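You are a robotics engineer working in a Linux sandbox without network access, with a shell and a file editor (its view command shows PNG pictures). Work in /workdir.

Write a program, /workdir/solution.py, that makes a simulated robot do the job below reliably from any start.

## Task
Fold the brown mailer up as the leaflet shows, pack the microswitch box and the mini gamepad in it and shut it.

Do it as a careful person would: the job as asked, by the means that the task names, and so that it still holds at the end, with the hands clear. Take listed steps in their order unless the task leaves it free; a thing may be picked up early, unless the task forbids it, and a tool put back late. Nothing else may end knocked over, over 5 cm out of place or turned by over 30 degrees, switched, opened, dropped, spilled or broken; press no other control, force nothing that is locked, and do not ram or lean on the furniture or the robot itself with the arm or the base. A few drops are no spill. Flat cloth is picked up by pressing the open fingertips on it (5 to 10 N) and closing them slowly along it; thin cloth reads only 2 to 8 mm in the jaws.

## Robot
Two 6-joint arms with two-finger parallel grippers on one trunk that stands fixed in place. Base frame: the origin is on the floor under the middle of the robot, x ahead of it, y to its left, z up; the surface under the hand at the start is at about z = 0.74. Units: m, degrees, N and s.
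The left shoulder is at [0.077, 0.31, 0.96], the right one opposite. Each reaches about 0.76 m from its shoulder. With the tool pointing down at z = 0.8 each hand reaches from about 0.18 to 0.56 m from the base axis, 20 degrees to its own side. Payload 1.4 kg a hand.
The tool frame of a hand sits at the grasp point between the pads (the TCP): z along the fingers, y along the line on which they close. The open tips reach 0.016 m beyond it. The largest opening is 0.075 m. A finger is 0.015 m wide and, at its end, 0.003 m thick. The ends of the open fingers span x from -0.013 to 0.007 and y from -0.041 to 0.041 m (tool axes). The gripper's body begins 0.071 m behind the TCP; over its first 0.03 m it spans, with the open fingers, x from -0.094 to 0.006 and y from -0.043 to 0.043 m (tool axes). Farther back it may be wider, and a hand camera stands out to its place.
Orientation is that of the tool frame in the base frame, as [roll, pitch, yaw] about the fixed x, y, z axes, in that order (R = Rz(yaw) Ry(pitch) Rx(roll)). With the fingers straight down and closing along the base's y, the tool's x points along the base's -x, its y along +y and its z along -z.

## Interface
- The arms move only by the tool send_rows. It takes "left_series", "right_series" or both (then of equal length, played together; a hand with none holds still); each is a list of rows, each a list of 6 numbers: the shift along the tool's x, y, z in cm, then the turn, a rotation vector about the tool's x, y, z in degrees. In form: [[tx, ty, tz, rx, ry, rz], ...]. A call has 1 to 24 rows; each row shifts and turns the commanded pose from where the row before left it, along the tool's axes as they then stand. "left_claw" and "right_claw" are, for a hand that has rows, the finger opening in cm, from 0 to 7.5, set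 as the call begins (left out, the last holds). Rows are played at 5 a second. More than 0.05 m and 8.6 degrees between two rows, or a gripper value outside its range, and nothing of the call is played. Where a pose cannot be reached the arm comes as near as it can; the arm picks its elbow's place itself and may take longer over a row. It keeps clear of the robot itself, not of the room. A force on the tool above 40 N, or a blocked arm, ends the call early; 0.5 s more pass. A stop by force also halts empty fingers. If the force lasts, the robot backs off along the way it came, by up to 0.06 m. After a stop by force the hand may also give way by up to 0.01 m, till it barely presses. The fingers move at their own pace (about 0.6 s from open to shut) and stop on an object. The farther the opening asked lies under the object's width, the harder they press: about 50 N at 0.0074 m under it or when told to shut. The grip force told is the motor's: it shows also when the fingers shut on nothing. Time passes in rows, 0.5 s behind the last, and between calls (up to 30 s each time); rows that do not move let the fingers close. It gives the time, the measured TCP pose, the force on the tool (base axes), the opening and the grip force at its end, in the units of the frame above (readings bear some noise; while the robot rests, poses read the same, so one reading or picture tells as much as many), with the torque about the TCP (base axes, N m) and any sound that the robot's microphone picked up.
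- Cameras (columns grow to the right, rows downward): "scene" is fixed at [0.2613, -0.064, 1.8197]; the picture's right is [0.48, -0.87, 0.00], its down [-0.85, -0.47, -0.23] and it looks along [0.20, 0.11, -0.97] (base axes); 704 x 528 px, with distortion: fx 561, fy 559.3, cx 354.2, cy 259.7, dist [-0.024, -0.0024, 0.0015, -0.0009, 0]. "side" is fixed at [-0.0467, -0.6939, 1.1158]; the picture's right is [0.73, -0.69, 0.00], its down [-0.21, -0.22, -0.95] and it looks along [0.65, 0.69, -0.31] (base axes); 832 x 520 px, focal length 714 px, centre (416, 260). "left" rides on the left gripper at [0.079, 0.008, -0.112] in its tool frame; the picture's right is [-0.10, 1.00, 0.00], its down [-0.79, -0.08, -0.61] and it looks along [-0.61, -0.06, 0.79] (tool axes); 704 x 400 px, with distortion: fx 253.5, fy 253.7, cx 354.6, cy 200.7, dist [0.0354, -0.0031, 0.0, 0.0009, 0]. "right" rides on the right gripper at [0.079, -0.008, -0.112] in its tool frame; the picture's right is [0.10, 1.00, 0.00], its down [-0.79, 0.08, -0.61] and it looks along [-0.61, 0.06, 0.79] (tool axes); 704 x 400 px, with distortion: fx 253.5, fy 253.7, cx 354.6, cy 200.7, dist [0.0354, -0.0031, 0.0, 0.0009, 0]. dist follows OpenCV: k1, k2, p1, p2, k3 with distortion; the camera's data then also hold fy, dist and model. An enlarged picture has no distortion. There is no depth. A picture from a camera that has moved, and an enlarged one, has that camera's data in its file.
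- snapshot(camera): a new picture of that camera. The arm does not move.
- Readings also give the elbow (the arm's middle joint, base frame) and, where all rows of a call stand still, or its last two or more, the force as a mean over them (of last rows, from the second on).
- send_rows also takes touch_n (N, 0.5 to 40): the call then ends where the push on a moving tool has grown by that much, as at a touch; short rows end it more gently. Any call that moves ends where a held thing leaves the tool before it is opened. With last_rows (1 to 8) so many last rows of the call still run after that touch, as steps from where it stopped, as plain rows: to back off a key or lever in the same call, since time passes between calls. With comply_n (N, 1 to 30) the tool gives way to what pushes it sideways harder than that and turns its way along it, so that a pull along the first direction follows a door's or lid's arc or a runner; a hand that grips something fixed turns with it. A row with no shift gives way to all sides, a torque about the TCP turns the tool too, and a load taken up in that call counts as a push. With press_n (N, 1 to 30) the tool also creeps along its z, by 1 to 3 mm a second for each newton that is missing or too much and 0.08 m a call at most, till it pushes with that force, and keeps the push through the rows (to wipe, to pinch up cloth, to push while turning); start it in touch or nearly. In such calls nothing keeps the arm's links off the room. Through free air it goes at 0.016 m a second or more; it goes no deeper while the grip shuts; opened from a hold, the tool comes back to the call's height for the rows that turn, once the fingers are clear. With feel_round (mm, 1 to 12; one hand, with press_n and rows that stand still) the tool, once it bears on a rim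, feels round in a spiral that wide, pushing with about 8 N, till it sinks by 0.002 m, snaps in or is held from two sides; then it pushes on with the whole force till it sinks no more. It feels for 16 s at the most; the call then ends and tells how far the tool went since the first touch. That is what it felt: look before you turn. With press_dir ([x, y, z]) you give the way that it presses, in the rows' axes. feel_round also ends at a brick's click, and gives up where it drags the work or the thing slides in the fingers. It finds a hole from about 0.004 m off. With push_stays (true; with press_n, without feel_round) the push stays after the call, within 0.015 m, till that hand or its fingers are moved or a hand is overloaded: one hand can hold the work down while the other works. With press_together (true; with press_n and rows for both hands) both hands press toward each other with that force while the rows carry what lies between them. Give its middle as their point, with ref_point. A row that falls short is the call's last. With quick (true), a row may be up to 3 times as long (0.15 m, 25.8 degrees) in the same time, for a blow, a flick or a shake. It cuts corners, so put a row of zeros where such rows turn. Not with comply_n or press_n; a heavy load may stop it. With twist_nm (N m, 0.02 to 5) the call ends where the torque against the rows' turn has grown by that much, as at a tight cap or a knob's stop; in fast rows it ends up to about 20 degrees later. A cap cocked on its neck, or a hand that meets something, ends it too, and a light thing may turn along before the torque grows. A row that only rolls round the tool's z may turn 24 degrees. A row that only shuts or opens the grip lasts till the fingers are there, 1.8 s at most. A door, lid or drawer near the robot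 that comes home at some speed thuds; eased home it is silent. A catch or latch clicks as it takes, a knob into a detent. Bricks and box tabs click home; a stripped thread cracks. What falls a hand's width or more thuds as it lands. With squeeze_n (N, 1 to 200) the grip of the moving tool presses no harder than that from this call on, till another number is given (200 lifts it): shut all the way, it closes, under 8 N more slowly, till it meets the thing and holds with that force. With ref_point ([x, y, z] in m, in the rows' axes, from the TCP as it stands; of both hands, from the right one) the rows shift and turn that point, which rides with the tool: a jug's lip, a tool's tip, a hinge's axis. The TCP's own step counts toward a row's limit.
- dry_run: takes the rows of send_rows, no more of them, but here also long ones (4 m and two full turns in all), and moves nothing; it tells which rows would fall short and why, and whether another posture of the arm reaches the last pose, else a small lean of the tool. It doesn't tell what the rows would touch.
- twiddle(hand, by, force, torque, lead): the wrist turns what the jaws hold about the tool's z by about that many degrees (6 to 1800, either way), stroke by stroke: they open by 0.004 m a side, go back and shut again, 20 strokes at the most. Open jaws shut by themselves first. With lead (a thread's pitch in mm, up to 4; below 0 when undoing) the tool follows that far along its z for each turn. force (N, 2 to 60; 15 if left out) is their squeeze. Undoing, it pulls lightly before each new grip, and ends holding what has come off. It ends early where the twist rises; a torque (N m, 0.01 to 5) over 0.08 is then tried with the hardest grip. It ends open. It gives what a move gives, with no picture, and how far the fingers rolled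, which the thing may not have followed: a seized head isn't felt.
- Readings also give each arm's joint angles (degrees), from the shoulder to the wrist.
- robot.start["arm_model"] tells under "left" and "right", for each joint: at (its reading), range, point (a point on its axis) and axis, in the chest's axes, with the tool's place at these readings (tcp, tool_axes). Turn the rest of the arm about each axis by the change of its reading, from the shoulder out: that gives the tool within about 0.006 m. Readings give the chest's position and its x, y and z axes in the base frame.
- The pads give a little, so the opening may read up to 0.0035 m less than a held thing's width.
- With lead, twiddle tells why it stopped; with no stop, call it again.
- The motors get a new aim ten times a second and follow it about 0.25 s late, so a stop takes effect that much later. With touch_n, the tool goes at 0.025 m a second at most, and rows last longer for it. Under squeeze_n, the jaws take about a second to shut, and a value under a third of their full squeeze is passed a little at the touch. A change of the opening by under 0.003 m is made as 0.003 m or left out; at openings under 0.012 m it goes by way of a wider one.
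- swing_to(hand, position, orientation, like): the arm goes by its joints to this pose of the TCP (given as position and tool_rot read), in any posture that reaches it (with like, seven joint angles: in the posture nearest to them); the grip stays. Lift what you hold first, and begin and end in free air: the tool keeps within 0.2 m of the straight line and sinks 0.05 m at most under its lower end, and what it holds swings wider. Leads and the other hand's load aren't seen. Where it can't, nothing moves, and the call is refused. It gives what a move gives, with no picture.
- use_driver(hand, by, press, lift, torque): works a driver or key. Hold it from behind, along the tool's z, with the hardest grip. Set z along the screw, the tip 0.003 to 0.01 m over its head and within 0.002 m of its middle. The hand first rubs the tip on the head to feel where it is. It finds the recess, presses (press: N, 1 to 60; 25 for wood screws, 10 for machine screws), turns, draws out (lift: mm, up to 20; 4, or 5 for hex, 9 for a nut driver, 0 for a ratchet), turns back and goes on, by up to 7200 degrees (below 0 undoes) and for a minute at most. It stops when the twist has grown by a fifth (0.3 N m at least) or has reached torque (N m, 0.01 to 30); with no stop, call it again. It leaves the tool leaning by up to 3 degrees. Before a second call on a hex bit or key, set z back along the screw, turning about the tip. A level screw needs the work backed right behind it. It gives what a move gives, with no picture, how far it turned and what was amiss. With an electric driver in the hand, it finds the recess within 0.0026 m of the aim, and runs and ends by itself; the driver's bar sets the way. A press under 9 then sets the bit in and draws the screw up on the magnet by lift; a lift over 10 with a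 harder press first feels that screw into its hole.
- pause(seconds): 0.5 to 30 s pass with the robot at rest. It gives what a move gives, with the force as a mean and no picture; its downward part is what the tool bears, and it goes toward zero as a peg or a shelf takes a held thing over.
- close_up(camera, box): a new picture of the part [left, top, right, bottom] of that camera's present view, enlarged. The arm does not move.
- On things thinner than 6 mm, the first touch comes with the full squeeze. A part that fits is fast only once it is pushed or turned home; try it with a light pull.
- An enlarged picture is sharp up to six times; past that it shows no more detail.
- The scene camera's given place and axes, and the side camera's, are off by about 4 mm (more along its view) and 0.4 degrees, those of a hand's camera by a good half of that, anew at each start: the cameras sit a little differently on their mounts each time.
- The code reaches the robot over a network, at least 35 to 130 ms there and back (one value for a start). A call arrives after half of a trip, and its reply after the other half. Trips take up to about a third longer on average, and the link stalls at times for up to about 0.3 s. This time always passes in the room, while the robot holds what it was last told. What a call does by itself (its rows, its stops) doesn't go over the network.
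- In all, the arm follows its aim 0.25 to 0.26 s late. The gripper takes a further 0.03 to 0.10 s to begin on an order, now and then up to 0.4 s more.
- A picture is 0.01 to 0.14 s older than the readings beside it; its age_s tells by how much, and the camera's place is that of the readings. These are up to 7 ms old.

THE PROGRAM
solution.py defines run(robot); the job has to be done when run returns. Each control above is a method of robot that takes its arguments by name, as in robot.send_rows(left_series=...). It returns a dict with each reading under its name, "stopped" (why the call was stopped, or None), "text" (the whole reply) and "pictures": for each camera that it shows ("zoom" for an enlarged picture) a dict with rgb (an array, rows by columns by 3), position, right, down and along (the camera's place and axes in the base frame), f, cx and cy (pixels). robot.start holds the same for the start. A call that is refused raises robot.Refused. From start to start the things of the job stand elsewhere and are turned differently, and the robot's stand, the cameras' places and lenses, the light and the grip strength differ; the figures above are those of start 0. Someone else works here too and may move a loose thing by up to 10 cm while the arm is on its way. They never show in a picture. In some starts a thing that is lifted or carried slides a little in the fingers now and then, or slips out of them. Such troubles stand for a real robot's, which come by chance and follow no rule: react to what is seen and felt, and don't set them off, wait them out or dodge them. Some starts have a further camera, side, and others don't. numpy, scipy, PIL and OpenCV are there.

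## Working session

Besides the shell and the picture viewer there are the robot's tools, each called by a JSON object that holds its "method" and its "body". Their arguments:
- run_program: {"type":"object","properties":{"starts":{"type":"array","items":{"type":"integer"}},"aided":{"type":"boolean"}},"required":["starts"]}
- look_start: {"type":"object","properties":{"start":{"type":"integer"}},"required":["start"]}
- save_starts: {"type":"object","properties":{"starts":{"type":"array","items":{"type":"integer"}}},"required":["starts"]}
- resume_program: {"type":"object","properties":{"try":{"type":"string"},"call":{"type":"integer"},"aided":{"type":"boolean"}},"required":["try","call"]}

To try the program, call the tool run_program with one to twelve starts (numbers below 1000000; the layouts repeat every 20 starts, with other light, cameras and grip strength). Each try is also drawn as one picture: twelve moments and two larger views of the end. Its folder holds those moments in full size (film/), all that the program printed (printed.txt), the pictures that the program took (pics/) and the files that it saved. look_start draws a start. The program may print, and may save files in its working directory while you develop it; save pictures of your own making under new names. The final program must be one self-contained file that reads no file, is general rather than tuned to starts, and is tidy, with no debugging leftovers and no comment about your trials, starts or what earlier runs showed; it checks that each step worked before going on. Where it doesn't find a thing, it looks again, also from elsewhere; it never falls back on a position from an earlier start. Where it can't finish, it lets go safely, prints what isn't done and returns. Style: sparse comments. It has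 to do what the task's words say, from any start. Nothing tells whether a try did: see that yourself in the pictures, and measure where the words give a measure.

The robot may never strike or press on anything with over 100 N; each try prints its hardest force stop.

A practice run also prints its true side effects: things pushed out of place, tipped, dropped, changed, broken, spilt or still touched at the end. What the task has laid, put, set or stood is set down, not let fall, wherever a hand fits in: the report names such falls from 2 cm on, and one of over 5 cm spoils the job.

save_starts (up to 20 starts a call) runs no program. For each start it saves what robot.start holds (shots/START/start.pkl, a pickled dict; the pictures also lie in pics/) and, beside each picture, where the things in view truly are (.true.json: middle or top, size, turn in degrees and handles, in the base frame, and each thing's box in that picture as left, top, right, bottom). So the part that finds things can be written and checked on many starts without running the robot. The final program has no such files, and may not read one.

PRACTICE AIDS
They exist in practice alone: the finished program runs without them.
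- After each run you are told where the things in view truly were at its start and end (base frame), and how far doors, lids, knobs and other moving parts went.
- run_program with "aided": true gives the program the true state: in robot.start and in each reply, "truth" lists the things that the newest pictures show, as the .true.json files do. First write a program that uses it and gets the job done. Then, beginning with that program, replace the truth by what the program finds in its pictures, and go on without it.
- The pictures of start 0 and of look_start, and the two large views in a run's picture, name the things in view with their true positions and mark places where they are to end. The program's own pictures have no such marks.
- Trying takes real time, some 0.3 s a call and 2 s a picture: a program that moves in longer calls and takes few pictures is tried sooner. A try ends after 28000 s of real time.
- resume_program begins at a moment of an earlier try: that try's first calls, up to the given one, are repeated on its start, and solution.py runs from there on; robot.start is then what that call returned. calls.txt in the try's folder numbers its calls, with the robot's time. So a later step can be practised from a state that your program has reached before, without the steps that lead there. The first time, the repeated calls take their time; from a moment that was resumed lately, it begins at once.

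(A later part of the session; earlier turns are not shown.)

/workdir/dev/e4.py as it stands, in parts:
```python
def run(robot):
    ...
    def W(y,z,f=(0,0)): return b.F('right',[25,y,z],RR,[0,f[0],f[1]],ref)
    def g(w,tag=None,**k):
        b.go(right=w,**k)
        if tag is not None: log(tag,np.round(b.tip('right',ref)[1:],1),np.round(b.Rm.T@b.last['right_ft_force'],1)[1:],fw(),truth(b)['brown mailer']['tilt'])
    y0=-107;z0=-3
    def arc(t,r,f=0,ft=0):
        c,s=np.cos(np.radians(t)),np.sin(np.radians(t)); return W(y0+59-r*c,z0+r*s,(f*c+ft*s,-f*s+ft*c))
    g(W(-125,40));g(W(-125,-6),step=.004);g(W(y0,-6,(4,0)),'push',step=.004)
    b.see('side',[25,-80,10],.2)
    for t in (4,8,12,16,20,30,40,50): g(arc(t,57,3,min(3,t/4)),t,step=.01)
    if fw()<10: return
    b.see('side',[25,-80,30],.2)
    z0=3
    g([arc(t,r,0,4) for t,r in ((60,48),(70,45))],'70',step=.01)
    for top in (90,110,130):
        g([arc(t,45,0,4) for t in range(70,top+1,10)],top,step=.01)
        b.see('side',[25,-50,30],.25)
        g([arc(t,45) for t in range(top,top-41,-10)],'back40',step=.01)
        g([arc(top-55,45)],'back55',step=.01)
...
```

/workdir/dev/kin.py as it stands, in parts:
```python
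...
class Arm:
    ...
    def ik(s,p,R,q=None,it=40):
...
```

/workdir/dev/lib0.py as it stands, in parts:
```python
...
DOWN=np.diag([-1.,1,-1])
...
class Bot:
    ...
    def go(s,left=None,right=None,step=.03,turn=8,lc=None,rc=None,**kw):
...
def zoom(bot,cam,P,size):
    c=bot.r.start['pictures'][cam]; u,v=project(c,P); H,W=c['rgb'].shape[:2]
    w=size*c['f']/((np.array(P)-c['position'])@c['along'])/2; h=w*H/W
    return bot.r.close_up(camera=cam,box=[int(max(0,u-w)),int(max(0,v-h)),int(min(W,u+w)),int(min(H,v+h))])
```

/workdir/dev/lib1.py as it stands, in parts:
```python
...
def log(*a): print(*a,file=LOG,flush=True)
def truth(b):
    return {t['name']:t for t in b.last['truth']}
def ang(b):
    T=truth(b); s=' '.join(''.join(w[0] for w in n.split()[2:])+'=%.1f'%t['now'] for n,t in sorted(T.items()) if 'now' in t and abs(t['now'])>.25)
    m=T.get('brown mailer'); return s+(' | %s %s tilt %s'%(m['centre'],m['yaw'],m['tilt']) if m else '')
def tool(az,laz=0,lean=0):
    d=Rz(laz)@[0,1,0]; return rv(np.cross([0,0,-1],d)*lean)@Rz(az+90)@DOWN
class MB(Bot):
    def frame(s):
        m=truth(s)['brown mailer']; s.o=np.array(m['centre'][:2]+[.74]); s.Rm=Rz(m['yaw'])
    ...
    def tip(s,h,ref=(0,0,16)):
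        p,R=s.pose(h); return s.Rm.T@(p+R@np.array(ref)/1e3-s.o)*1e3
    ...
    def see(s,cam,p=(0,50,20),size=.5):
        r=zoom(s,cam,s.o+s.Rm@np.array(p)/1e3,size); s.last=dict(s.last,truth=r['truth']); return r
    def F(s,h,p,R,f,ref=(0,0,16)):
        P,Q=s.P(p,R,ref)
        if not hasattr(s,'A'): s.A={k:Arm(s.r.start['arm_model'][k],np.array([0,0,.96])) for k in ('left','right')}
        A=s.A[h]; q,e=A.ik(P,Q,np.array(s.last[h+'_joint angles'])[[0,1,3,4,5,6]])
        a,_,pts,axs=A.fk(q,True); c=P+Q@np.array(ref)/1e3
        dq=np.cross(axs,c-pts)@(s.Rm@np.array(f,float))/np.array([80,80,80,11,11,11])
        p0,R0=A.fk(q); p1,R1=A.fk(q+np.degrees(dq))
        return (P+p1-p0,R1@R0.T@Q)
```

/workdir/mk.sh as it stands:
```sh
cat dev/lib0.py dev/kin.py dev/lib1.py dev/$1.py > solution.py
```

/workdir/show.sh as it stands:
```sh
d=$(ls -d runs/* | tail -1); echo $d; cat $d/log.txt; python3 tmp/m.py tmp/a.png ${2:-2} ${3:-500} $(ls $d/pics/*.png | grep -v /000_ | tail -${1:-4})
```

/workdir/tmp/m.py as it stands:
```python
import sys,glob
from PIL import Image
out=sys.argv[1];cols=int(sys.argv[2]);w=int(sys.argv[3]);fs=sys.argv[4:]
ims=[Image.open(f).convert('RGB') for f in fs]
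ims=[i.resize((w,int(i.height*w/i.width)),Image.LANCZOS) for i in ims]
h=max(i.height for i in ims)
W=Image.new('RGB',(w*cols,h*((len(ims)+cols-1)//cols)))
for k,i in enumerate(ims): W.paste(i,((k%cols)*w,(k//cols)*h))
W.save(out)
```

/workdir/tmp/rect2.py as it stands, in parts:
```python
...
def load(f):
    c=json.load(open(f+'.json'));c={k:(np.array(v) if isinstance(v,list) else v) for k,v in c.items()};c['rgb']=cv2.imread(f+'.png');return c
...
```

View /workdir/start0/pics/000_scene.png

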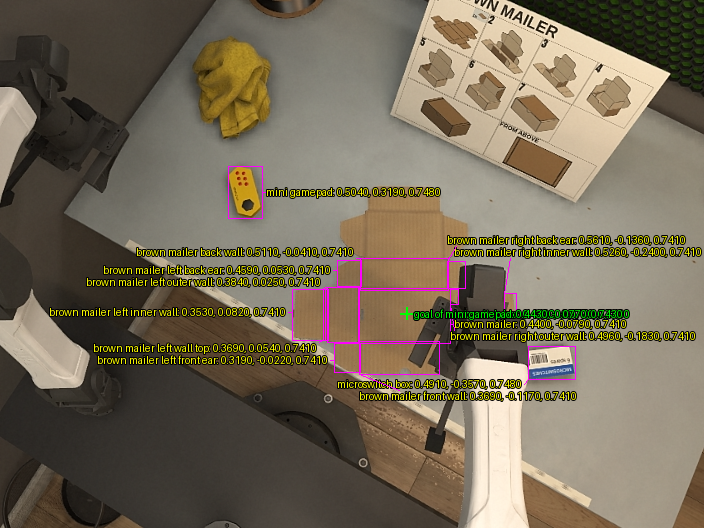

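```bash
cd /workdir; sh show.sh 6 3 450; cat shots/1/pics/000_scene.true.json | python3 -c "
import json,sys
d=json.load(sys.stdin)
for t in (d if isinstance(d,list) else d.get('things',d)): print(t)"; ls pics; ls runs/002_start1/pics
```

```text
runs/018_start1
 | [0.376, 0.033, 0.741] -81.0 tilt 0
 | [0.376, 0.033, 0.741] -81.0 tilt 0
push [-102.7   -1.9] [-4.6  1.8] -0.0 0
4 [-102.5   -0.7] [-4.  -2.4] 0.8 0
8 [-102.4    3.7] [-2. -3.] 5.1 0
12 [-101.8    6.9] [-1.4 -2.7] 8.1 0
16 [-101.2    9.7] [-3.3 -4.3] 10.6 0
20 [-100.9   11.5] [-3.4 -3.3] 12.6 0
30 [-98.8  18.4] [-2.8 -6.3] 18.9 0
40 [-95.3  24.2] [-1.9 -7.3] 23.8 0
50 [-91.6  28.6] [-4.1 -3.8] 29.0 1
70 [-76.6  38.9] [-6.7 -1. ] 47.5 0
90 [-54.8  47. ] [-6.9  2.1] 71.7 0
back40 [-80.4  32.1] [ 1.9 -1.9] 43.8 0
back55 [-85.4  27.5] [0.9 0.3] 37.6 0
110 [-34.5  47.2] [-5.6  3.2] 99.9 0
back40 [-66.4  40.4] [ 5.4 -4.9] 60.7 0
back55 [-74.5  35.5] [ 1.  -0.6] 51.5 0
130 [-16.6  40.3] [-5.2  4.7] 127.9 0
back40 [-49.3  44.1] [ 1.1 -0.7] 81.0 0
back55 [-60.9  41.8] [ 1.6 -1. ] 66.6 0
off [-71.6  97.7] [ 0.1 -1.2] 65.0 0
fw=65.0 low=0.5 | [0.381, 0.032, 0.741] -79.0 tilt 0
fw=65.0 low=0.5 | [0.381, 0.032, 0.741] -79.0 tilt 0
fw=65.0 low=0.5 | [0.381, 0.032, 0.741] -79.0 tilt 0
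{'name': 'brown mailer', 'centre': [0.431, 0.042, 0.741], 'size': [0.176, 0.103, 0.003], 'yaw': -82.0, 'tilt': 0, 'foot_top_z': [0.74, 0.743], 'box': [299, 256, 390, 325]}
{'name': 'microswitch box', 'centre': [0.471, -0.23, 0.748], 'size': [0.084, 0.052, 0.017], 'yaw': -154.0, 'tilt': 0, 'foot_top_z': [0.74, 0.757], 'box': [436, 227, 479, 269]}
{'name': 'brown mailer inside', 'top': [0.435, 0.043, 0.743], 'size': [0.132, 0.076], 'yaw': -82.0}
{'name': 'mini gamepad', 'centre': [0.57, 0.373, 0.748], 'size': [0.11, 0.048, 0.017], 'yaw': -156.0, 'tilt': 0, 'foot_top_z': [0.74, 0.757], 'box': [169, 240, 208, 282]}
{'name': 'brown mailer left inner wall', 'centre': [0.405, 0.223, 0.741], 'handles': [[0.402, 0.244, 0.741]], 'moves': 'turns', 'axis': [0.99, 0.14, 0.0], 'pivot': [0.409, 0.195, 0.741], 'now': -0.0, 'shut_open': [90.0, 0.0], 'box': [248, 293, 285, 342]}
{'name': 'brown mailer right inner wall', 'centre': [0.456, -0.139, 0.741], 'handles': [[0.459, -0.16, 0.741]], 'moves': 'turns', 'axis': [-0.99, -0.14, 0.0], 'pivot': [0.452, -0.111, 0.741], 'now': -0.0, 'shut_open': [90.0, 0.0], 'box': [400, 241, 439, 287]}
{'name': 'brown mailer left wall top', 'centre': [0.409, 0.191, 0.741], 'moves': 'turns', 'axis': [0.99, 0.14, 0.0], 'pivot': [0.41, 0.188, 0.741], 'now': -0.0, 'shut_open': [90.0, 0.0], 'box': [272, 292, 288, 334]}
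000_left.json
000_left.png
000_right.json
000_right.png
000_scene.json
000_scene.png
000_side.json
000_side.png
001_zoom.json
001_zoom.png
002_zoom.json
002_zoom.png
003_zoom.json
003_zoom.png
004_zoom.json
004_zoom.png
005_zoom.json
005_zoom.png
```

View /workdir/tmp/a.png

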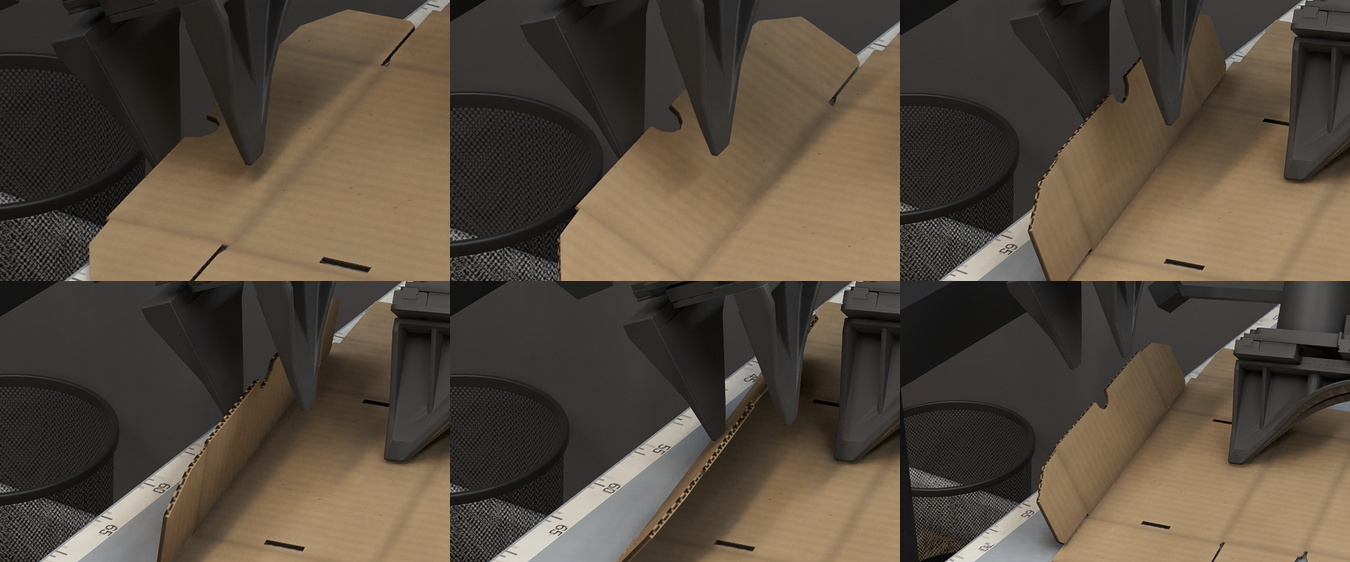

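```bash
cd /workdir; cat runs/018_start1/calls.txt | cut -c1-150 | tail -32; ls runs/018_start1; python3 - <<'E'
import pickle
for s in (0,1,5,12):
    d=pickle.load(open(f'shots/{s}/start.pkl','rb'))
    print([k for k in d]) if s==0 else 0
    print(d['chest position'], d['arm_model']['right']['point'][0], d['arm_model']['right']['at'], d['arm_model']['right']['range'])
import json
d=json.load(open('shots/1/pics/000_scene.true.json'))
for t in d:
    if 'moves' in t: print(t['name'],t['shut_open'],t.get('handles'))
E
```

```text
7 15.6 s send_rows
8 17.3 s send_rows
9 20.3 s send_rows
10 22.9 s send_rows
11 23.1 s close_up
12 23.9 s send_rows
13 24.7 s send_rows
14 25.6 s send_rows
15 26.5 s send_rows
16 27.3 s send_rows
17 28.1 s send_rows
18 29.0 s send_rows
19 29.8 s send_rows
20 29.9 s close_up
21 31.1 s send_rows
22 32.4 s send_rows
23 32.5 s close_up
24 34.5 s send_rows
25 35.5 s send_rows
26 38.2 s send_rows
27 38.3 s close_up
28 40.1 s send_rows
29 41.1 s send_rows
30 43.8 s send_rows
31 43.9 s close_up
32 45.5 s send_rows
33 46.6 s send_rows
34 47.6 s send_rows
35 58.2 s pause
36 68.8 s pause
37 79.5 s pause
38 79.6 s close_up
calls.txt
film
film.png
log.txt
pics
printed.txt
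rec.pkl
solution.py
['stopped', 'text', 't', 'left_position', 'left_tool_rot', 'left_ft_force', 'left_ft_torque', 'left_width', 'left_finger_force', 'left_joint angles', 'left_elbow', 'right_position', 'right_tool_rot', 'right_ft_force', 'right_ft_torque', 'right_width', 'right_finger_force', 'right_joint angles', 'right_elbow', 'chest position', 'chest axes', 'pictures', 'arm_model']
[-0.0, 0.0, 0.96] [0.06, -0.3, -0.0409] [20.27, 19.66, 0.0, 87.72, 72.54, 89.75, 20.34] [[-148.0, 173.0], [-88.0, 118.0], [0.0, 0.0], [2.0, 175.0], [-88.0, 88.0], [2.0, 178.0], [-118.0, 118.0]]
[-0.0001, 0.0002, 0.9601] [0.06, -0.3, -0.0409] [-27.39, 5.16, 0.0, 95.08, 79.33, 91.18, -27.33] [[-148.0, 173.0], [-88.0, 118.0], [0.0, 0.0], [2.0, 175.0], [-88.0, 88.0], [2.0, 178.0], [-118.0, 118.0]]
[-0.0001, -0.0002, 0.9597] [0.06, -0.3, -0.0409] [45.23, 19.3, 0.0, 88.11, 72.14, 89.69, 45.17] [[-148.0, 173.0], [-88.0, 118.0], [0.0, 0.0], [2.0, 175.0], [-88.0, 88.0], [2.0, 178.0], [-118.0, 118.0]]
[0.0001, -0.0001, 0.9601] [0.06, -0.3, -0.0409] [-20.96, 6.31, 0.0, 104.82, 68.84, 91.08, -20.76] [[-148.0, 173.0], [-88.0, 118.0], [0.0, 0.0], [2.0, 175.0], [-88.0, 88.0], [2.0, 178.0], [-118.0, 118.0]]
```

```bash
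cd /workdir
python3 - <<'E'
import pickle,json
d=pickle.load(open('shots/1/start.pkl','rb'))
am=json.dumps(d['arm_model'],default=lambda o:o.tolist())
s=open('dev/lib1.py').read()
s=s.replace("s.r.start['arm_model'][k]","s.r.start.get('arm_model',AM)[k]")
open('dev/lib1.py','w').write('AM='+am+'\n'+s)
s=open('dev/lib0.py').read()
s=s.replace("c=bot.r.start['pictures'][cam]; u,v","""C=bot.__dict__.setdefault('cams',dict(bot.r.start.get('pictures',{})))
    if cam not in C: C[cam]=bot.r.snapshot(camera=cam)['pictures'][cam]
    c=C[cam]; u,v""")
open('dev/lib0.py','w').write(s)
E
cat > dev/e5.py <<'E'
def run(robot):
    b=MB(robot); log(list(robot.start)); b.frame()
    fw=lambda:truth(b)['brown mailer front wall']['now']
    RR=tool(90,0,10); ref=(0,0,16)
    def W(y,z,f=(0,0)): return b.F('right',[25,y,z],RR,[0,f[0],f[1]],ref)
    def g(w,tag=None,**k):
        b.go(right=w,**k)
        if tag is not None: log(tag,np.round(b.tip('right',ref)[1:],1),np.round(b.Rm.T@b.last['right_ft_force'],1)[1:],fw(),truth(b)['brown mailer']['tilt'],b.last.get('sound'))
    def arc(t,r,f=0,ft=0):
        c,s=np.cos(np.radians(t)),np.sin(np.radians(t)); return W(-51.5-r*c,3+r*s,(f*c+ft*s,-f*s+ft*c))
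    g(W(-100,90),rc=0)
    g(arc(45,45),'in')
    g([arc(t,45,0,3) for t in range(55,126,10)],'125',step=.01)
    for i in range(2):
        b.last=robot.pause(seconds=30); log(ang(b))
    g([arc(t,45) for t in range(115,44,-10)],'back after hold',step=.02)
    for top in (140,155,170,180):
        g([arc(t,45,0,4) for t in list(range(60,top,10))+[top]],top,step=.02)
        if top>160: b.see('side',[25,-30,20],.25)
        g([arc(t,45) for t in range(top-10,54,-10)],'back',step=.02)
    g(W(-90,100),'off')
    b.see('side',[0,-50,30],.35)
E
sh mk.sh e5
```

```text
(no output)
```

{"method": "resume_program", "body": {"try": "018_start1", "call": 38, "aided": true}}

```text
start 1: the program crashed; ended at 80 s after 0 calls; force stops 0; side effects: mailer is still touched; picture: runs/019_start1/film.png
truly, at the start (base frame, m): brown mailer middle [0.431, 0.042, 0.741], turned -82.0 degrees; microswitch box middle [0.471, -0.23, 0.748], turned -154.0 degrees; brown mailer inside top [0.435, 0.043, 0.743], turned -82.0 degrees; mini gamepad middle [0.57, 0.373, 0.748], turned -156.0 degrees; brown mailer left inner wall middle [0.405, 0.223, 0.741], turned to -0.0 degrees (shut 90.0, open 0.0); brown mailer right inner wall middle [0.456, -0.139, 0.741], turned to -0.0 degrees (shut 90.0, open 0.0); brown mailer left wall top middle [0.409, 0.191, 0.741], turned to -0.0 degrees (shut 90.0, open 0.0)
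truly, at the end (base frame, m): brown mailer middle [0.381, 0.032, 0.741], turned -79.0 degrees; microswitch box middle [0.471, -0.23, 0.748], turned -154.0 degrees; brown mailer inside top [0.385, 0.033, 0.743], turned -79.0 degrees; mini gamepad middle [0.57, 0.373, 0.748], turned -156.0 degrees; brown mailer back wall middle [0.461, 0.048, 0.742], turned to 0.1 degrees (shut 90.0, open 0.0); brown mailer front wall middle [0.318, 0.02, 0.768], turned to 65.0 degrees (shut 90.0, open 0.0); brown mailer left outer wall middle [0.358, 0.148, 0.742], turned to 0.5 degrees (shut 90.0, open 0.0); brown mailer left back ear middle [0.438, 0.153, 0.742], turned to 0.0 degrees (shut 90.0, open 0.0); brown mailer right front ear middle [0.34, -0.086, 0.767], turned to 0.0 degrees (shut 90.0, open 0.0); brown mailer left front ear middle [0.298, 0.125, 0.767], turned to 0.0 degrees (shut 90.0, open 0.0); brown mailer left wall top middle [0.351, 0.18, 0.742], turned to 0.0 degrees (shut 90.0, open 0.0); brown mailer lid middle [0.538, 0.063, 0.742], turned to -0.1 degrees (shut 90.0, open 0.0); brown mailer right back ear middle [0.48, -0.058, 0.742], turned to 0.2 degrees (shut 90.0, open 0.0); brown mailer right outer wall middle [0.404, -0.084, 0.742], turned to 0.1 degrees (shut 90.0, open 0.0); brown mailer left lid wing middle [0.519, 0.16, 0.742], turned to 0.0 degrees (shut 90.0, open 0.0); brown mailer left inner wall middle [0.345, 0.211, 0.742], turned to 0.0 degrees (shut 90.0, open 0.0)
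truly, parts that move: brown mailer left inner wall turns from 90 (shut) to 0 (open) degrees: -0 at the start, -0 to -0 on the way, 0 at the end; brown mailer right inner wall turns from 90 (shut) to 0 (open) degrees: -0 at the start, -0 to -0 on the way, 0 at the end; brown mailer left wall top turns from 90 (shut) to 0 (open) degrees: -0 at the start, -0 to -0 on the way, 0 at the end; brown mailer back wall turns from 90 (shut) to 0 (open) degrees: -0 at the start, -0 to 0.6 on the way, 0.1 at the end; brown mailer right front ear turns from 90 (shut) to 0 (open) degrees: -0 at the start, -0 to -0 on the way, 0 at the end; brown mailer left back ear turns from 90 (shut) to 0 (open) degrees: 0 at the start, 0 to 0 on the way, 0 at the end; brown mailer left outer wall turns from 90 (shut) to 0 (open) degrees: -0 at the start, -0 to 0.6 on the way, 0.5 at the end; brown mailer front wall turns from 90 (shut) to 0 (open) degrees: 0 at the start, 0 to 128 on the way, 65 at the end
<frozen runpy>", line 203, in _run_module_as_main
  File "<frozen runpy>", line 88, in _run_code
          ~~~~~~~~~~~~~~^^^^^^^^^^^^^^^
  File "<frozen runpy>", line 294, in run_path
  File "<frozen runpy>", line 98, in _run_module_code
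  File "<frozen runpy>", line 88, in _run_code
  File "solution.py", line 95, in <module>
    AM={"left": {"at": [-39.01, 4.7, 0.0, 90.42, 84.08, 91.1, -38.81], "range": [[-148.0, 173.0], [-88.0, 118.0], [0.0, 0.0], [2.0, 175.0], [-88.0, 88.0], [2.0, 178.0], [-118.0, 118.0]], "point": [[0.06, 0.3, -0.0409], [0.0756, 0.3126, 0.0], [0.0756, 0.3126, 0.0], [0.0924, 0.3262, 0.2631], [0.2861, 0.4831, 0.301], [0.3176, 0.5087, 0.2276], [0.2869, 0.4847, 0.1918]], "axis": [[0.0, 0.0, -1.0], [-0.6295, 0.777, 0.0], [0.0, 0.0, 0.0], [-0.6295, 0.777, 0.0], [-0.6295, 0.777, 0.0], [0.777, 0.6294, 0.014], [0.0011, -0.0237, 0.9997]], "slides": [false, false, false, false, false, false, false], "tcp": [0.2427, 0.4876, 0.0608], "tool_axes": [[-1.0, -0.0036, 0.0011], [-0.0036, 0.9997, 0.0237], [-0.0011, 0.0237, -0.9997]]}, "right": {"at": [-27.39, 5.16, 0.0, 95.08, 79.33, 91.18, -27.33], "range": [[-148.0, 173.0], [-88.0, 118.0], [0.0, 0.0], [2.0, 175.0], [-88.0, 88.0], [2.0, 178.0], [-118.0, 118.0]], "point": [[0.06, -0.3, -0.0409], [0.0778, -0.3092, 0.0], [0.0778, -0.3092, 0.0], [0.0989, -0.3201, 0.2629], [0.3224, -0.4359, 0.2784], [0.358, -0.4544, 0.2047], [0.3228, -0.437, 0.1691]], "axis": [[0.0, 0.0, 1.0], [0.46, 0.8879, 0.0], [0.0, 0.0, 0.0], [0.46, 0.8879, 0.0], [0.46, 0.8879, 0.0], [-0.8879, 0.46, -0.0074], [-0.0029, -0.0217, -0.9998]], "slides": [false, false, false, false, false, false, false], "tcp": [0.2784, -0.4398, 0.0382], "tool_axes": [[-1.0, 0.0011, 0.0029], [0.001, 0.9998, -0.0217], [-0.0029, -0.0217, -0.9998]]}}
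                                                                                                                                                                                                                                                                                                                                                                                                                                                                                                                                                                 ^^^^^
NameError: name 'false' is not defined. Did you mean: 'False'?
```

```bash
cd /workdir; sed -i '1s/false/False/g' dev/lib1.py; cat > mk.sh <<'E'
cat dev/lib0.py dev/kin.py dev/lib1.py dev/$1.py > solution.py
cd /tmp && python3 -c "
import runpy; runpy.run_path('/workdir/solution.py')"
E
sh mk.sh e5
```

```text
(no output)
```

{"method": "resume_program", "body": {"try": "018_start1", "call": 38, "aided": true}}

```text
start 1: the program ran to its end; ended at 173 s after 19 calls; force stops 0; side effects: mailer is still touched; picture: runs/020_start1/film.png
truly, at the start (base frame, m): brown mailer middle [0.431, 0.042, 0.741], turned -82.0 degrees; microswitch box middle [0.471, -0.23, 0.748], turned -154.0 degrees; brown mailer inside top [0.435, 0.043, 0.743], turned -82.0 degrees; mini gamepad middle [0.57, 0.373, 0.748], turned -156.0 degrees; brown mailer left inner wall middle [0.405, 0.223, 0.741], turned to -0.0 degrees (shut 90.0, open 0.0); brown mailer right inner wall middle [0.456, -0.139, 0.741], turned to -0.0 degrees (shut 90.0, open 0.0); brown mailer left wall top middle [0.409, 0.191, 0.741], turned to -0.0 degrees (shut 90.0, open 0.0)
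truly, at the end (base frame, m): brown mailer middle [0.381, 0.032, 0.741], turned -79.0 degrees; microswitch box middle [0.471, -0.23, 0.748], turned -154.0 degrees; brown mailer inside top [0.385, 0.033, 0.743], turned -79.0 degrees; mini gamepad middle [0.57, 0.373, 0.748], turned -156.0 degrees; brown mailer back wall middle [0.461, 0.048, 0.742], turned to 0.1 degrees (shut 90.0, open 0.0); brown mailer front wall middle [0.328, 0.021, 0.771], turned to 84.5 degrees (shut 90.0, open 0.0); brown mailer left outer wall middle [0.358, 0.148, 0.742], turned to 0.1 degrees (shut 90.0, open 0.0); brown mailer left back ear middle [0.438, 0.153, 0.742], turned to 0.1 degrees (shut 90.0, open 0.0); brown mailer right front ear middle [0.345, -0.085, 0.769], turned to -10.7 degrees (shut 90.0, open 0.0); brown mailer left front ear middle [0.303, 0.125, 0.769], turned to -10.7 degrees (shut 90.0, open 0.0); brown mailer left wall top middle [0.352, 0.18, 0.742], turned to 0.0 degrees (shut 90.0, open 0.0); brown mailer lid middle [0.539, 0.064, 0.742], turned to -0.1 degrees (shut 90.0, open 0.0); brown mailer right back ear middle [0.481, -0.058, 0.742], turned to 0.2 degrees (shut 90.0, open 0.0); brown mailer left lid wing middle [0.519, 0.16, 0.742], turned to 0.0 degrees (shut 90.0, open 0.0); brown mailer right outer wall middle [0.405, -0.084, 0.742], turned to 0.1 degrees (shut 90.0, open 0.0); brown mailer left inner wall middle [0.345, 0.211, 0.742], turned to -0.0 degrees (shut 90.0, open 0.0)
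truly, parts that move: brown mailer left inner wall turns from 90 (shut) to 0 (open) degrees: -0 at the start, -0 to -0 on the way, -0 at the end; brown mailer right inner wall turns from 90 (shut) to 0 (open) degrees: -0 at the start, -0 to -0 on the way, -0 at the end; brown mailer left wall top turns from 90 (shut) to 0 (open) degrees: -0 at the start, -0 to -0 on the way, 0 at the end; brown mailer back wall turns from 90 (shut) to 0 (open) degrees: 0.1 at the start, 0.1 to 0.1 on the way, 0.1 at the end; brown mailer front wall turns from 90 (shut) to 0 (open) degrees: 65 at the start, 65 to 147 on the way, 84.5 at the end; brown mailer left outer wall turns from 90 (shut) to 0 (open) degrees: 0.5 at the start, 0.1 to 0.5 on the way, 0.1 at the end; brown mailer left back ear turns from 90 (shut) to 0 (open) degrees: 0 at the start, 0 to 0.1 on the way, 0.1 at the end; brown mailer right front ear turns from 90 (shut) to 0 (open) degrees: 0 at the start, -27.7 to 0 on the way, -10.7 at the end
```

```bash
cd /workdir; sh show.sh 3 3 450
```

```text
runs/020_start1
['stopped', 'text', 't', 'left_position', 'left_tool_rot', 'left_ft_force', 'left_ft_torque', 'left_width', 'left_finger_force', 'left_joint angles', 'left_elbow', 'right_position', 'right_tool_rot', 'right_ft_force', 'right_ft_torque', 'right_width', 'right_finger_force', 'right_joint angles', 'right_elbow', 'chest position', 'chest axes', '3.85 times; it has an f, cx and cy of its own', 'truth', 'pictures', 'arm_model']
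in [-81.7  36.5] [-0.9  2.1] 65.0 0 None
125 [-24.9  45.6] [-4.4  2.6] 121.0 0 None
fw=123.5 low=0.5 | [0.381, 0.032, 0.741] -79.0 tilt 0
fw=123.9 low=0.4 | [0.381, 0.032, 0.741] -79.0 tilt 0
back after hold [-82.7  34. ] [ 2.4 -0.9] 71.7 0 None
140 [-12.6  40.1] [-4.3  5.5] 136.0 0 None
back [-72.6  39.1] [-3.1  0.4] 74.8 0 None
155 [-10.   36.8] [-7.   8.5] 140.4 0 None
back [-73.6  40.1] [ 4.1 -1.5] 78.3 0 None
170 [-7. 36.] [-3.7 12.2] 143.2 0 None
back [-73.   41.2] [ 1.9 -0.2] 81.5 0 None
180 [-5.2 33.1] [-7.5 14.7] 146.9 0 None
back [-71.4  39.7] [ 2.3 -1.1] 84.5 0 None
off [-88.1  96.5] [ 3.  -2.6] 84.5 0 None
```

```bash
cd /workdir; cat > dev/e5.py <<'E'
def run(robot):
    b=MB(robot); b.frame()
    fw=lambda:truth(b)['brown mailer front wall']['now']
    RR=tool(90,0,25); ref=(0,22.5,16)
    if (RR@[0,1,0])[1]>0: ref=(0,-22.5,16)
    def W(y,z,f=(0,0)): return b.F('right',[25,y,z],RR,[0,f[0],f[1]],ref)
    def g(w,tag=None,**k):
        b.go(right=w,**k)
        if tag is not None: log(tag,np.round(b.tip('right',ref)[1:],1),np.round(b.Rm.T@b.last['right_ft_force'],1)[1:],fw(),b.last['t'])
    def arc(t,r=45,f=0,ft=0):
        c,s=np.cos(np.radians(t)),np.sin(np.radians(t)); return W(-48-r*c,3+r*s,(f*c+ft*s,-f*s+ft*c))
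    g(arc(50,50,2,3),'50',step=.01)
    g([arc(t,r,0,4) for t,r in ((60,48),(70,45))],'70',step=.01)
    lo=10
    for top in (70,90,90,90,90,110,110,110,130,130,130,130,130):
        g([arc(t,45,0,4) for t in list(range(lo+10,top,15))+[top]],top,step=.02)
        lo=int(fw()*.3)
        g([arc(t) for t in list(range(top-15,lo,-15))+[lo]],'   back',step=.02)
E
sh mk.sh e5
```

```text
(no output)
```

{"method": "resume_program", "body": {"try": "018_start1", "call": 20, "aided": true}}

```text
start 1: the program ran to its end; ended at 92 s after 28 calls; force stops 0; side effects: mailer is still touched; picture: runs/021_start1/film.png
truly, at the start (base frame, m): brown mailer middle [0.431, 0.042, 0.741], turned -82.0 degrees; microswitch box middle [0.471, -0.23, 0.748], turned -154.0 degrees; brown mailer inside top [0.435, 0.043, 0.743], turned -82.0 degrees; mini gamepad middle [0.57, 0.373, 0.748], turned -156.0 degrees; brown mailer left inner wall middle [0.405, 0.223, 0.741], turned to -0.0 degrees (shut 90.0, open 0.0); brown mailer right inner wall middle [0.456, -0.139, 0.741], turned to -0.0 degrees (shut 90.0, open 0.0); brown mailer left wall top middle [0.409, 0.191, 0.741], turned to -0.0 degrees (shut 90.0, open 0.0)
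truly, at the end (base frame, m): brown mailer middle [0.38, 0.032, 0.741], turned -79.0 degrees; microswitch box middle [0.471, -0.23, 0.748], turned -154.0 degrees; brown mailer inside top [0.383, 0.033, 0.743], turned -79.0 degrees; mini gamepad middle [0.57, 0.373, 0.748], turned -156.0 degrees; brown mailer front wall middle [0.308, 0.019, 0.761], turned to 42.7 degrees (shut 90.0, open 0.0); brown mailer back wall middle [0.459, 0.047, 0.742], turned to 0.1 degrees (shut 90.0, open 0.0); brown mailer right front ear middle [0.328, -0.087, 0.761], turned to 0.0 degrees (shut 90.0, open 0.0); brown mailer left outer wall middle [0.358, 0.148, 0.742], turned to 0.4 degrees (shut 90.0, open 0.0); brown mailer left back ear middle [0.438, 0.152, 0.742], turned to 0.0 degrees (shut 90.0, open 0.0); brown mailer right outer wall middle [0.401, -0.084, 0.742], turned to 0.1 degrees (shut 90.0, open 0.0); brown mailer left wall top middle [0.352, 0.18, 0.742], turned to 0.0 degrees (shut 90.0, open 0.0); brown mailer left front ear middle [0.289, 0.124, 0.761], turned to 0.0 degrees (shut 90.0, open 0.0); brown mailer lid middle [0.537, 0.061, 0.742], turned to -0.1 degrees (shut 90.0, open 0.0); brown mailer right back ear middle [0.477, -0.059, 0.742], turned to 0.1 degrees (shut 90.0, open 0.0); brown mailer right wall top middle [0.407, -0.116, 0.742], turned to -0.0 degrees (shut 90.0, open 0.0); brown mailer left lid wing middle [0.519, 0.158, 0.742], turned to 0.0 degrees (shut 90.0, open 0.0)
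truly, parts that move: brown mailer left inner wall turns from 90 (shut) to 0 (open) degrees: -0 at the start, -0 to -0 on the way, 0 at the end; brown mailer right inner wall turns from 90 (shut) to 0 (open) degrees: -0 at the start, -0 to -0 on the way, 0 at the end; brown mailer left wall top turns from 90 (shut) to 0 (open) degrees: -0 at the start, -0 to -0 on the way, 0 at the end; brown mailer back wall turns from 90 (shut) to 0 (open) degrees: -0 at the start, -0 to 0.6 on the way, 0.1 at the end; brown mailer right front ear turns from 90 (shut) to 0 (open) degrees: -0 at the start, -0 to -0 on the way, 0 at the end; brown mailer left back ear turns from 90 (shut) to 0 (open) degrees: 0 at the start, 0 to 0 on the way, 0 at the end; brown mailer left outer wall turns from 90 (shut) to 0 (open) degrees: -0 at the start, -0 to 0.5 on the way, 0.4 at the end; brown mailer front wall turns from 90 (shut) to 0 (open) degrees: 0 at the start, 0 to 69.4 on the way, 42.7 at the end
```

```bash
cd /workdir; cat $(ls -d runs/* | tail -1)/log.txt
```

```text
50 [-64.   55.3] [-2.6 -3.5] 69.4 31.5
70 [-27.7  77.3] [-0.6 -1.2] 43.0 32.8
70 [-16.4  84.4] [-0.9  0.1] 42.8 34.9
   back [-60.2  36.5] [-0.3  0.9] 42.8 36.5
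90 [-1.6 88.8] [-2.4  1. ] 42.8 38.5
   back [-60.7  36.4] [0.6 0.9] 42.8 40.5
90 [ 0.3 90.2] [-1.4  0.8] 42.8 42.6
   back [-61.9  35.2] [-1.   1.8] 42.8 44.6
90 [-1.  89.3] [-3.3  0.5] 42.8 46.7
   back [-63.2  36.2] [-0.8  0.7] 42.8 48.7
90 [-1.6 90.1] [-2.3  0.8] 42.8 50.7
   back [-61.6  35.6] [0.5 1.5] 42.8 52.7
110 [10.5 81.2] [-1.7 -2.1] 42.7 55.0
   back [-61.7  37.3] [0.5 1.4] 42.7 57.2
110 [ 9.3 83.7] [-2.5  3.2] 42.7 59.5
   back [-62.4  35.3] [-1.   2.6] 42.7 61.7
110 [ 9.2 81.7] [-2.6  0.3] 42.7 63.9
   back [-62.2  34.5] [0.3 1.4] 42.7 66.2
130 [18.6 71.6] [-1.5  0.5] 42.7 68.8
   back [-63.7  36.9] [-0.1  1.6] 42.7 71.2
130 [17.9 71.2] [-0.8  0.7] 42.7 73.9
   back [-64.7  37.5] [0.7 3.8] 42.7 76.3
130 [16.7 69.9] [-1.1  1.2] 42.7 79.0
   back [-64.   35.9] [0.6 1. ] 42.7 81.4
130 [15.3 70.3] [-2.7  0.1] 42.7 84.0
   back [-62.6  37.4] [0.7 0.6] 42.7 86.4
130 [15.9 70.1] [-2.8  0.8] 42.7 89.1
   back [-62.8  37.7] [-0.2  2.5] 42.7 91.5
```

```bash
cd /workdir; python3 - <<'E'
s=open('dev/e4.py').read()
s=s[:s.index("    if fw()<10")]
s=s.replace("    b.see('side',[25,-80,10],.2)\n","")
s+='''    g([arc(t,57) for t in (40,30,20,10,0)],'back')
    g(W(-135,0));g(W(-135,70),rc=0)
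    RR=tool(90,0,45); ref=(0,0,16)
    def arc(t,r=45,f=0,ft=0):
        c,s=np.cos(np.radians(t)),np.sin(np.radians(t)); return W(-48-r*c,3+r*s,(f*c+ft*s,-f*s+ft*c))
    g(W(-135,70)); g(W(-135,8)); g(W(-105,6),'in',step=.01)
    lo=10
    for top in (50,50,70,70,70,90,90,90,90,110,110,110,130,130,130,130,130):
        g([arc(t,45,0,4) for t in list(range(lo+10,top,15))+[top]],top,step=.02)
        lo=int(fw()*.3)
        g([arc(t,45+max(0,30-t)*.5) for t in list(range(top-15,lo,-15))+[lo]],'   back',step=.02)
'''
open('dev/e5.py','w').write(s)
E
sed -i 's/RR=tool(90,0,45)/RR=tool(90,0,35)/' dev/e5.py
sh mk.sh e5
```

```text
(no output)
```

{"method": "run_program", "body": {"starts": [1], "aided": true}}

```text
start 1: the program ran to its end; ended at 35 s after 22 calls; force stops 0; side effects: mailer is still touched; picture: runs/022_start1/film.png
truly, at the start (base frame, m): brown mailer middle [0.431, 0.042, 0.741], turned -82.0 degrees; microswitch box middle [0.471, -0.23, 0.748], turned -154.0 degrees; brown mailer inside top [0.435, 0.043, 0.743], turned -82.0 degrees; mini gamepad middle [0.57, 0.373, 0.748], turned -156.0 degrees; brown mailer left inner wall middle [0.405, 0.223, 0.741], turned to -0.0 degrees (shut 90.0, open 0.0); brown mailer right inner wall middle [0.456, -0.139, 0.741], turned to -0.0 degrees (shut 90.0, open 0.0); brown mailer left wall top middle [0.409, 0.191, 0.741], turned to -0.0 degrees (shut 90.0, open 0.0)
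truly, at the end (base frame, m): brown mailer middle [0.378, 0.032, 0.741], turned -80.0 degrees; microswitch box middle [0.471, -0.23, 0.748], turned -154.0 degrees; brown mailer inside top [0.382, 0.033, 0.743], turned -80.0 degrees; mini gamepad middle [0.57, 0.373, 0.748], turned -156.0 degrees; brown mailer back wall middle [0.458, 0.046, 0.742], turned to 0.2 degrees (shut 90.0, open 0.0); brown mailer left outer wall middle [0.358, 0.149, 0.742], turned to 0.1 degrees (shut 90.0, open 0.0); brown mailer left back ear middle [0.438, 0.152, 0.742], turned to 0.0 degrees (shut 90.0, open 0.0); brown mailer front wall middle [0.299, 0.019, 0.745], turned to 6.5 degrees (shut 90.0, open 0.0); brown mailer right front ear middle [0.318, -0.087, 0.745], turned to 0.1 degrees (shut 90.0, open 0.0); brown mailer left wall top middle [0.352, 0.181, 0.742], turned to -0.0 degrees (shut 90.0, open 0.0); brown mailer left front ear middle [0.282, 0.125, 0.745], turned to 0.0 degrees (shut 90.0, open 0.0); brown mailer lid middle [0.536, 0.06, 0.742], turned to -0.1 degrees (shut 90.0, open 0.0); brown mailer right back ear middle [0.475, -0.06, 0.742], turned to 0.0 degrees (shut 90.0, open 0.0); brown mailer right outer wall middle [0.399, -0.084, 0.742], turned to 0.2 degrees (shut 90.0, open 0.0); brown mailer left lid wing middle [0.52, 0.157, 0.742], turned to 0.0 degrees (shut 90.0, open 0.0); brown mailer left inner wall middle [0.347, 0.212, 0.742], turned to -0.0 degrees (shut 90.0, open 0.0)
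truly, parts that move: brown mailer left inner wall turns from 90 (shut) to 0 (open) degrees: -0 at the start, -0 to -0 on the way, -0 at the end; brown mailer right inner wall turns from 90 (shut) to 0 (open) degrees: -0 at the start, -0 to -0 on the way, 0 at the end; brown mailer left wall top turns from 90 (shut) to 0 (open) degrees: -0 at the start, -0 to -0 on the way, -0 at the end; brown mailer back wall turns from 90 (shut) to 0 (open) degrees: -0 at the start, -0 to 0.7 on the way, 0.2 at the end; brown mailer right front ear turns from 90 (shut) to 0 (open) degrees: -0 at the start, -0 to 0.1 on the way, 0.1 at the end; brown mailer left back ear turns from 90 (shut) to 0 (open) degrees: 0 at the start, 0 to 0 on the way, 0 at the end; brown mailer left outer wall turns from 90 (shut) to 0 (open) degrees: -0 at the start, -0 to 0.2 on the way, 0.1 at the end; brown mailer front wall turns from 90 (shut) to 0 (open) degrees: 0 at the start, 0 to 29.1 on the way, 6.5 at the end
```

```bash
cd /workdir; cat $(ls -d runs/* | tail -1)/log.txt
```

```text
 | [0.376, 0.033, 0.741] -81.0 tilt 0
 | [0.376, 0.033, 0.741] -81.0 tilt 0
push [-102.7   -1.9] [-4.6  1.8] -0.0 0
4 [-102.5   -0.5] [-4.  -3.5] 0.7 0
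8 [-102.5    3.6] [-2.  -2.6] 5.0 0
12 [-101.6    7.4] [-4.  -5.5] 8.3 0
16 [-101.4    9.6] [-3.7 -3.2] 10.7 0
20 [-100.8   11.6] [-3.1 -4.5] 12.5 0
30 [-98.7  18.6] [-3.7 -6.3] 19.0 0
40 [-96.   23.5] [-4.2 -3.8] 23.4 0
50 [-91.9  29.2] [-5.3 -3.2] 29.1 1
back [-103.9    8.1] [-2.8  8.6] -0.0 0
   >> right hand out of reach, approached as far as the arm can: row 2 (row 2: the arm would meet the robot's body; short by 0.004 m and 2.0 degrees)
```

```bash
cd /workdir
cat tmp/top.py; cat tmp/ikt.py; cat tmp/m.py
```

```text
exec(open('dev/lib0.py').read())
outs=[]
for s in range(20):
    c=pickle.load(open(f'shots/{s}/start.pkl','rb'))['pictures']['scene']
    Y,X=np.meshgrid(np.arange(.6,-.6,-.004),np.arange(.9,.05,-.004))
    uv=project(c,np.stack([X,Y,0*X+.74],-1)).astype('f4')
    im=cv2.remap(c['rgb'][...,::-1].copy(),uv[...,0],uv[...,1],cv2.INTER_AREA)
    for x in (.2,.4,.6,.8): cv2.line(im,(0,int((.9-x)/.004)),(300,int((.9-x)/.004)),(0,255,255),1)
    cv2.line(im,(150,0),(150,300),(0,255,255),1);cv2.putText(im,str(s),(3,15),0,.6,(255,255,255),2)
    outs.append(im)
cv2.imwrite('tmp/a.png',np.vstack([np.hstack(outs[i*5:i*5+5]) for i in range(4)]))
exec(open('dev/lib0.py').read());exec(open('dev/kin.py').read())
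st=pickle.load(open('shots/0/start.pkl','rb'))
AR={h:Arm(st['arm_model'][h],np.array([0,0,.96])) for h in ('left','right')}
def tool(az,laz=0,lean=0):
    d=Rz(laz)@[0,1,0]; return rv(np.cross([0,0,-1],d)*lean)@Rz(az+90)@DOWN
def solve(h,p,R,o=(.35,0,.74),yaw=-90):
    Q=Rz(yaw)@R;P=np.array(o)+Rz(yaw)@np.array(p)/1e3-Q@[0,0,.016]
    A=AR[h];sg=1 if h=='right' else -1
    best=None
    for j6 in (0,-90,90):
        q,e=A.ik(P,Q,[sg*np.degrees(np.arctan2(P[1]+sg*.3,P[0]-.06)),40,90,40,90,j6])
        if best is None or e<best[1]: best=(q,e)
        if e<1e-3: break
    q,e=best
    m=np.min(np.minimum(q-A.lim[:,0],A.lim[:,1]-q))
    return q,e,m
def table(h,p,laz,lean,o=(.35,0,.74)):
    s=f'{h} {p} laz {laz} lean {lean}: '
    for az in range(-135,181,45):
        q,e,m=solve(h,p,tool(az,laz,lean),o)
        s+=f' {az}:'+('--' if e>1e-3 else '%2.0f'%min(m,99))
    print(s)
if __name__=='__main__':
    for o in ((.31,0,.74),(.40,0,.74)):
        print(o)
        for lean in (0,20,35,50): table('right',(50,-115,0),0,lean,o)
        for lean in (0,35,50): table('right',(215,0,0),90,lean,o)
        for lean in (0,35,50): table('right',(135,80,0),90,lean,o)
        for lean in (0,35): table('right',(40,80,30),180,lean,o)
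        for lean in (0,30): table('right',(0,0,0),45,lean,o)
        for lean in (0,30): table('right',(60,0,20),-90,lean,o)
import sys,glob
from PIL import Image
out=sys.argv[1];cols=int(sys.argv[2]);w=int(sys.argv[3]);fs=sys.argv[4:]
ims=[Image.open(f).convert('RGB') for f in fs]
ims=[i.resize((w,int(i.height*w/i.width)),Image.LANCZOS) for i in ims]
h=max(i.height for i in ims)
W=Image.new('RGB',(w*cols,h*((len(ims)+cols-1)//cols)))
for k,i in enumerate(ims): W.paste(i,((k%cols)*w,(k//cols)*h))
W.save(out)
```

```bash
cd /workdir; python3 tmp/top.py; python3 - <<'E'
import json
for s in range(20):
    d={}
    for c in ('scene','side','left','right'):
        try:
            for t in json.load(open(f'shots/{s}/pics/000_{c}.true.json')): d[t['name']]=t
        except Exception as e: pass
    print(s,[(d[n]['centre'][:2],d[n]['yaw']) if n in d else None for n in ('brown mailer','microswitch box','mini gamepad')])
E
```

```text
0 [None, None, None]
1 [None, None, None]
2 [None, None, None]
3 [None, None, None]
4 [None, None, None]
5 [None, None, None]
6 [None, None, None]
7 [None, None, None]
8 [None, None, None]
9 [None, None, None]
10 [None, None, None]
11 [None, None, None]
12 [None, None, None]
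13 [None, None, None]
14 [None, None, None]
15 [None, None, None]
16 [None, None, None]
17 [None, None, None]
18 [None, None, None]
19 [None, None, None]
```

View /workdir/tmp/a.png

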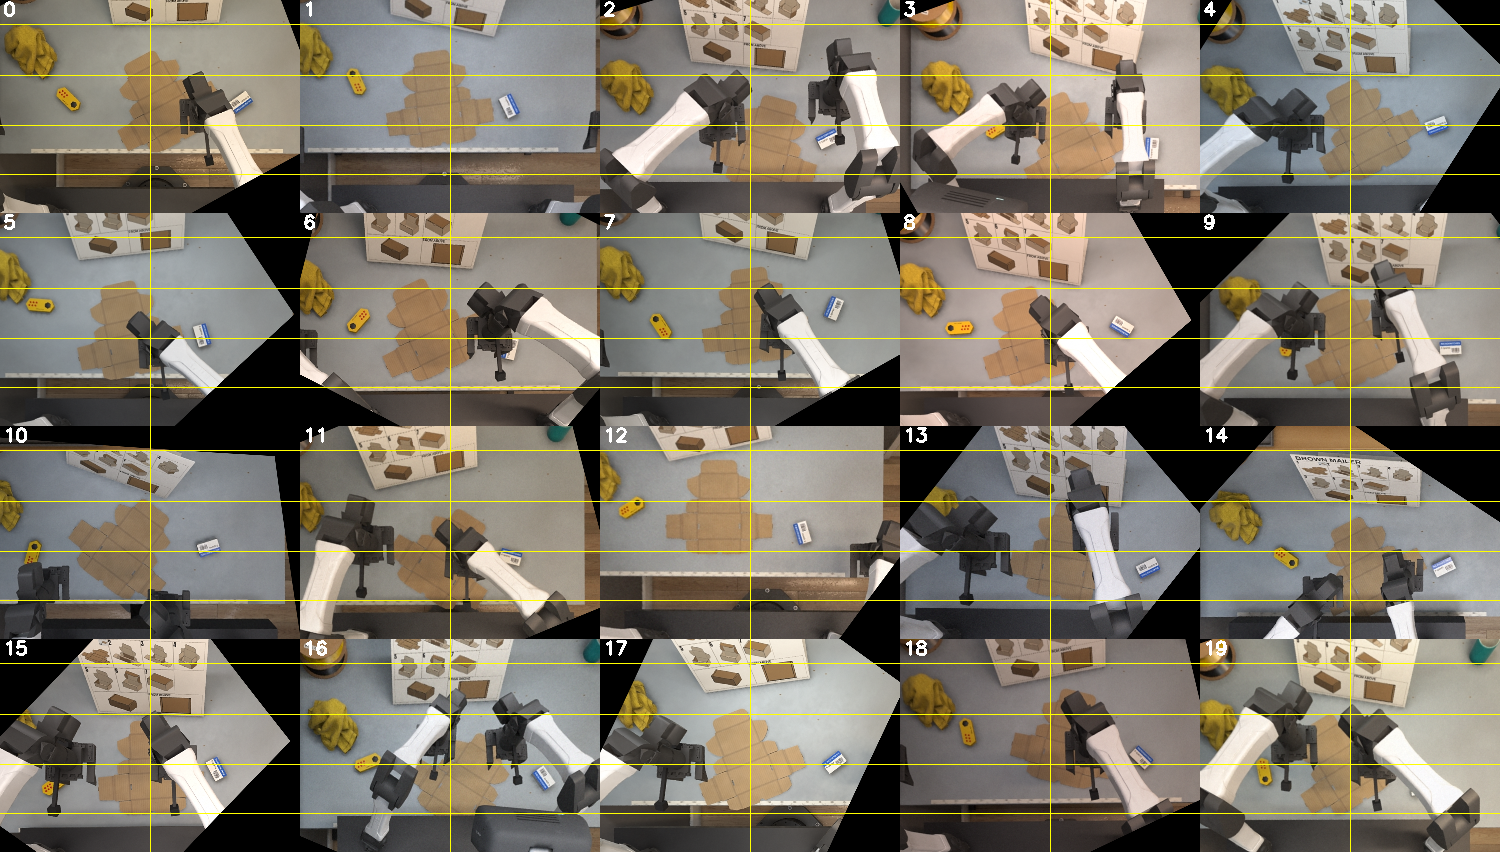

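```bash
cd /workdir; cat > dev/e6.py <<'E'
def run(robot):
    b=MB(robot); b.frame(); b.F('left',[0,0,100],tool(0),[0,0,0])
    rng=np.random.default_rng(1); out=[]
    def snap(h,tag):
        r=robot.snapshot(camera=h); c=r['pictures'][h]
        out.append(dict(h=h,tag=tag,cam=c,q=r[h+'_joint angles'],p=r[h+'_position'],rot=r[h+'_tool_rot'],F=r[h+'_ft_force'],T=r[h+'_ft_torque'],truth=r['truth'],cmd=b.cmd[h]))
    park={'left':(np.array([.3,.42,.95]),DOWN),'right':(np.array([.3,-.42,.95]),DOWN)}
    b.go(left=park['left'],right=park['right'])
    out.append(dict(h='scene',cam=robot.snapshot(camera='scene')['pictures']['scene']))
    for h,sg in (('right',1),('left',-1)):
        poses=[]
        while len(poses)<(26 if h=='right' else 14):
            x,y=rng.uniform(40,260),rng.uniform(-170,90)
            az=np.degrees(np.arctan2(x,60-y))+rng.uniform(-35,35)
            p,R=[sg*x,y,rng.uniform(50,170)],tool(sg*az,sg*rng.uniform(-30,130),rng.uniform(0,42))
            P,Q=b.P(p,R); q,e=b.A[h].ik(P,Q,[0,40,90,40,90,0])
            if e>1e-3 or np.min(np.minimum(q-b.A[h].lim[:,0],b.A[h].lim[:,1]-q))<8: continue
            if (P-.2*Q[:,2])[0]<.27 or -Q[2,0]>.5: continue
            poses.append((az,P,Q))
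        for az,P,Q in sorted(poses,key=lambda a:a[0]):
            b.go(**{h:(P,Q)},step=.04); snap(h,'free')
        if h=='right':
            R=tool(70,70,15); H=[70,-20]
            b.go(right=b.P(H+[40],R),rc=0); snap(h,'free')
            b.go(right=b.P(H+[12],R)); 
            for f in ((0,0,-4),(0,0,-20),(4,0,-20),(-4,0,-20),(0,4,-20),(0,-4,-20),(0,0,-4)):
                b.go(right=b.F(h,H+[3],R,f),step=.003,turn=3); snap(h,str(f))
            b.go(right=b.P(H+[40],R)); snap(h,'free')
        b.go(**{h:park[h]})
    pickle.dump(out,open('cal.pkl','wb'))
E
sh mk.sh e6
```

```text
(no output)
```

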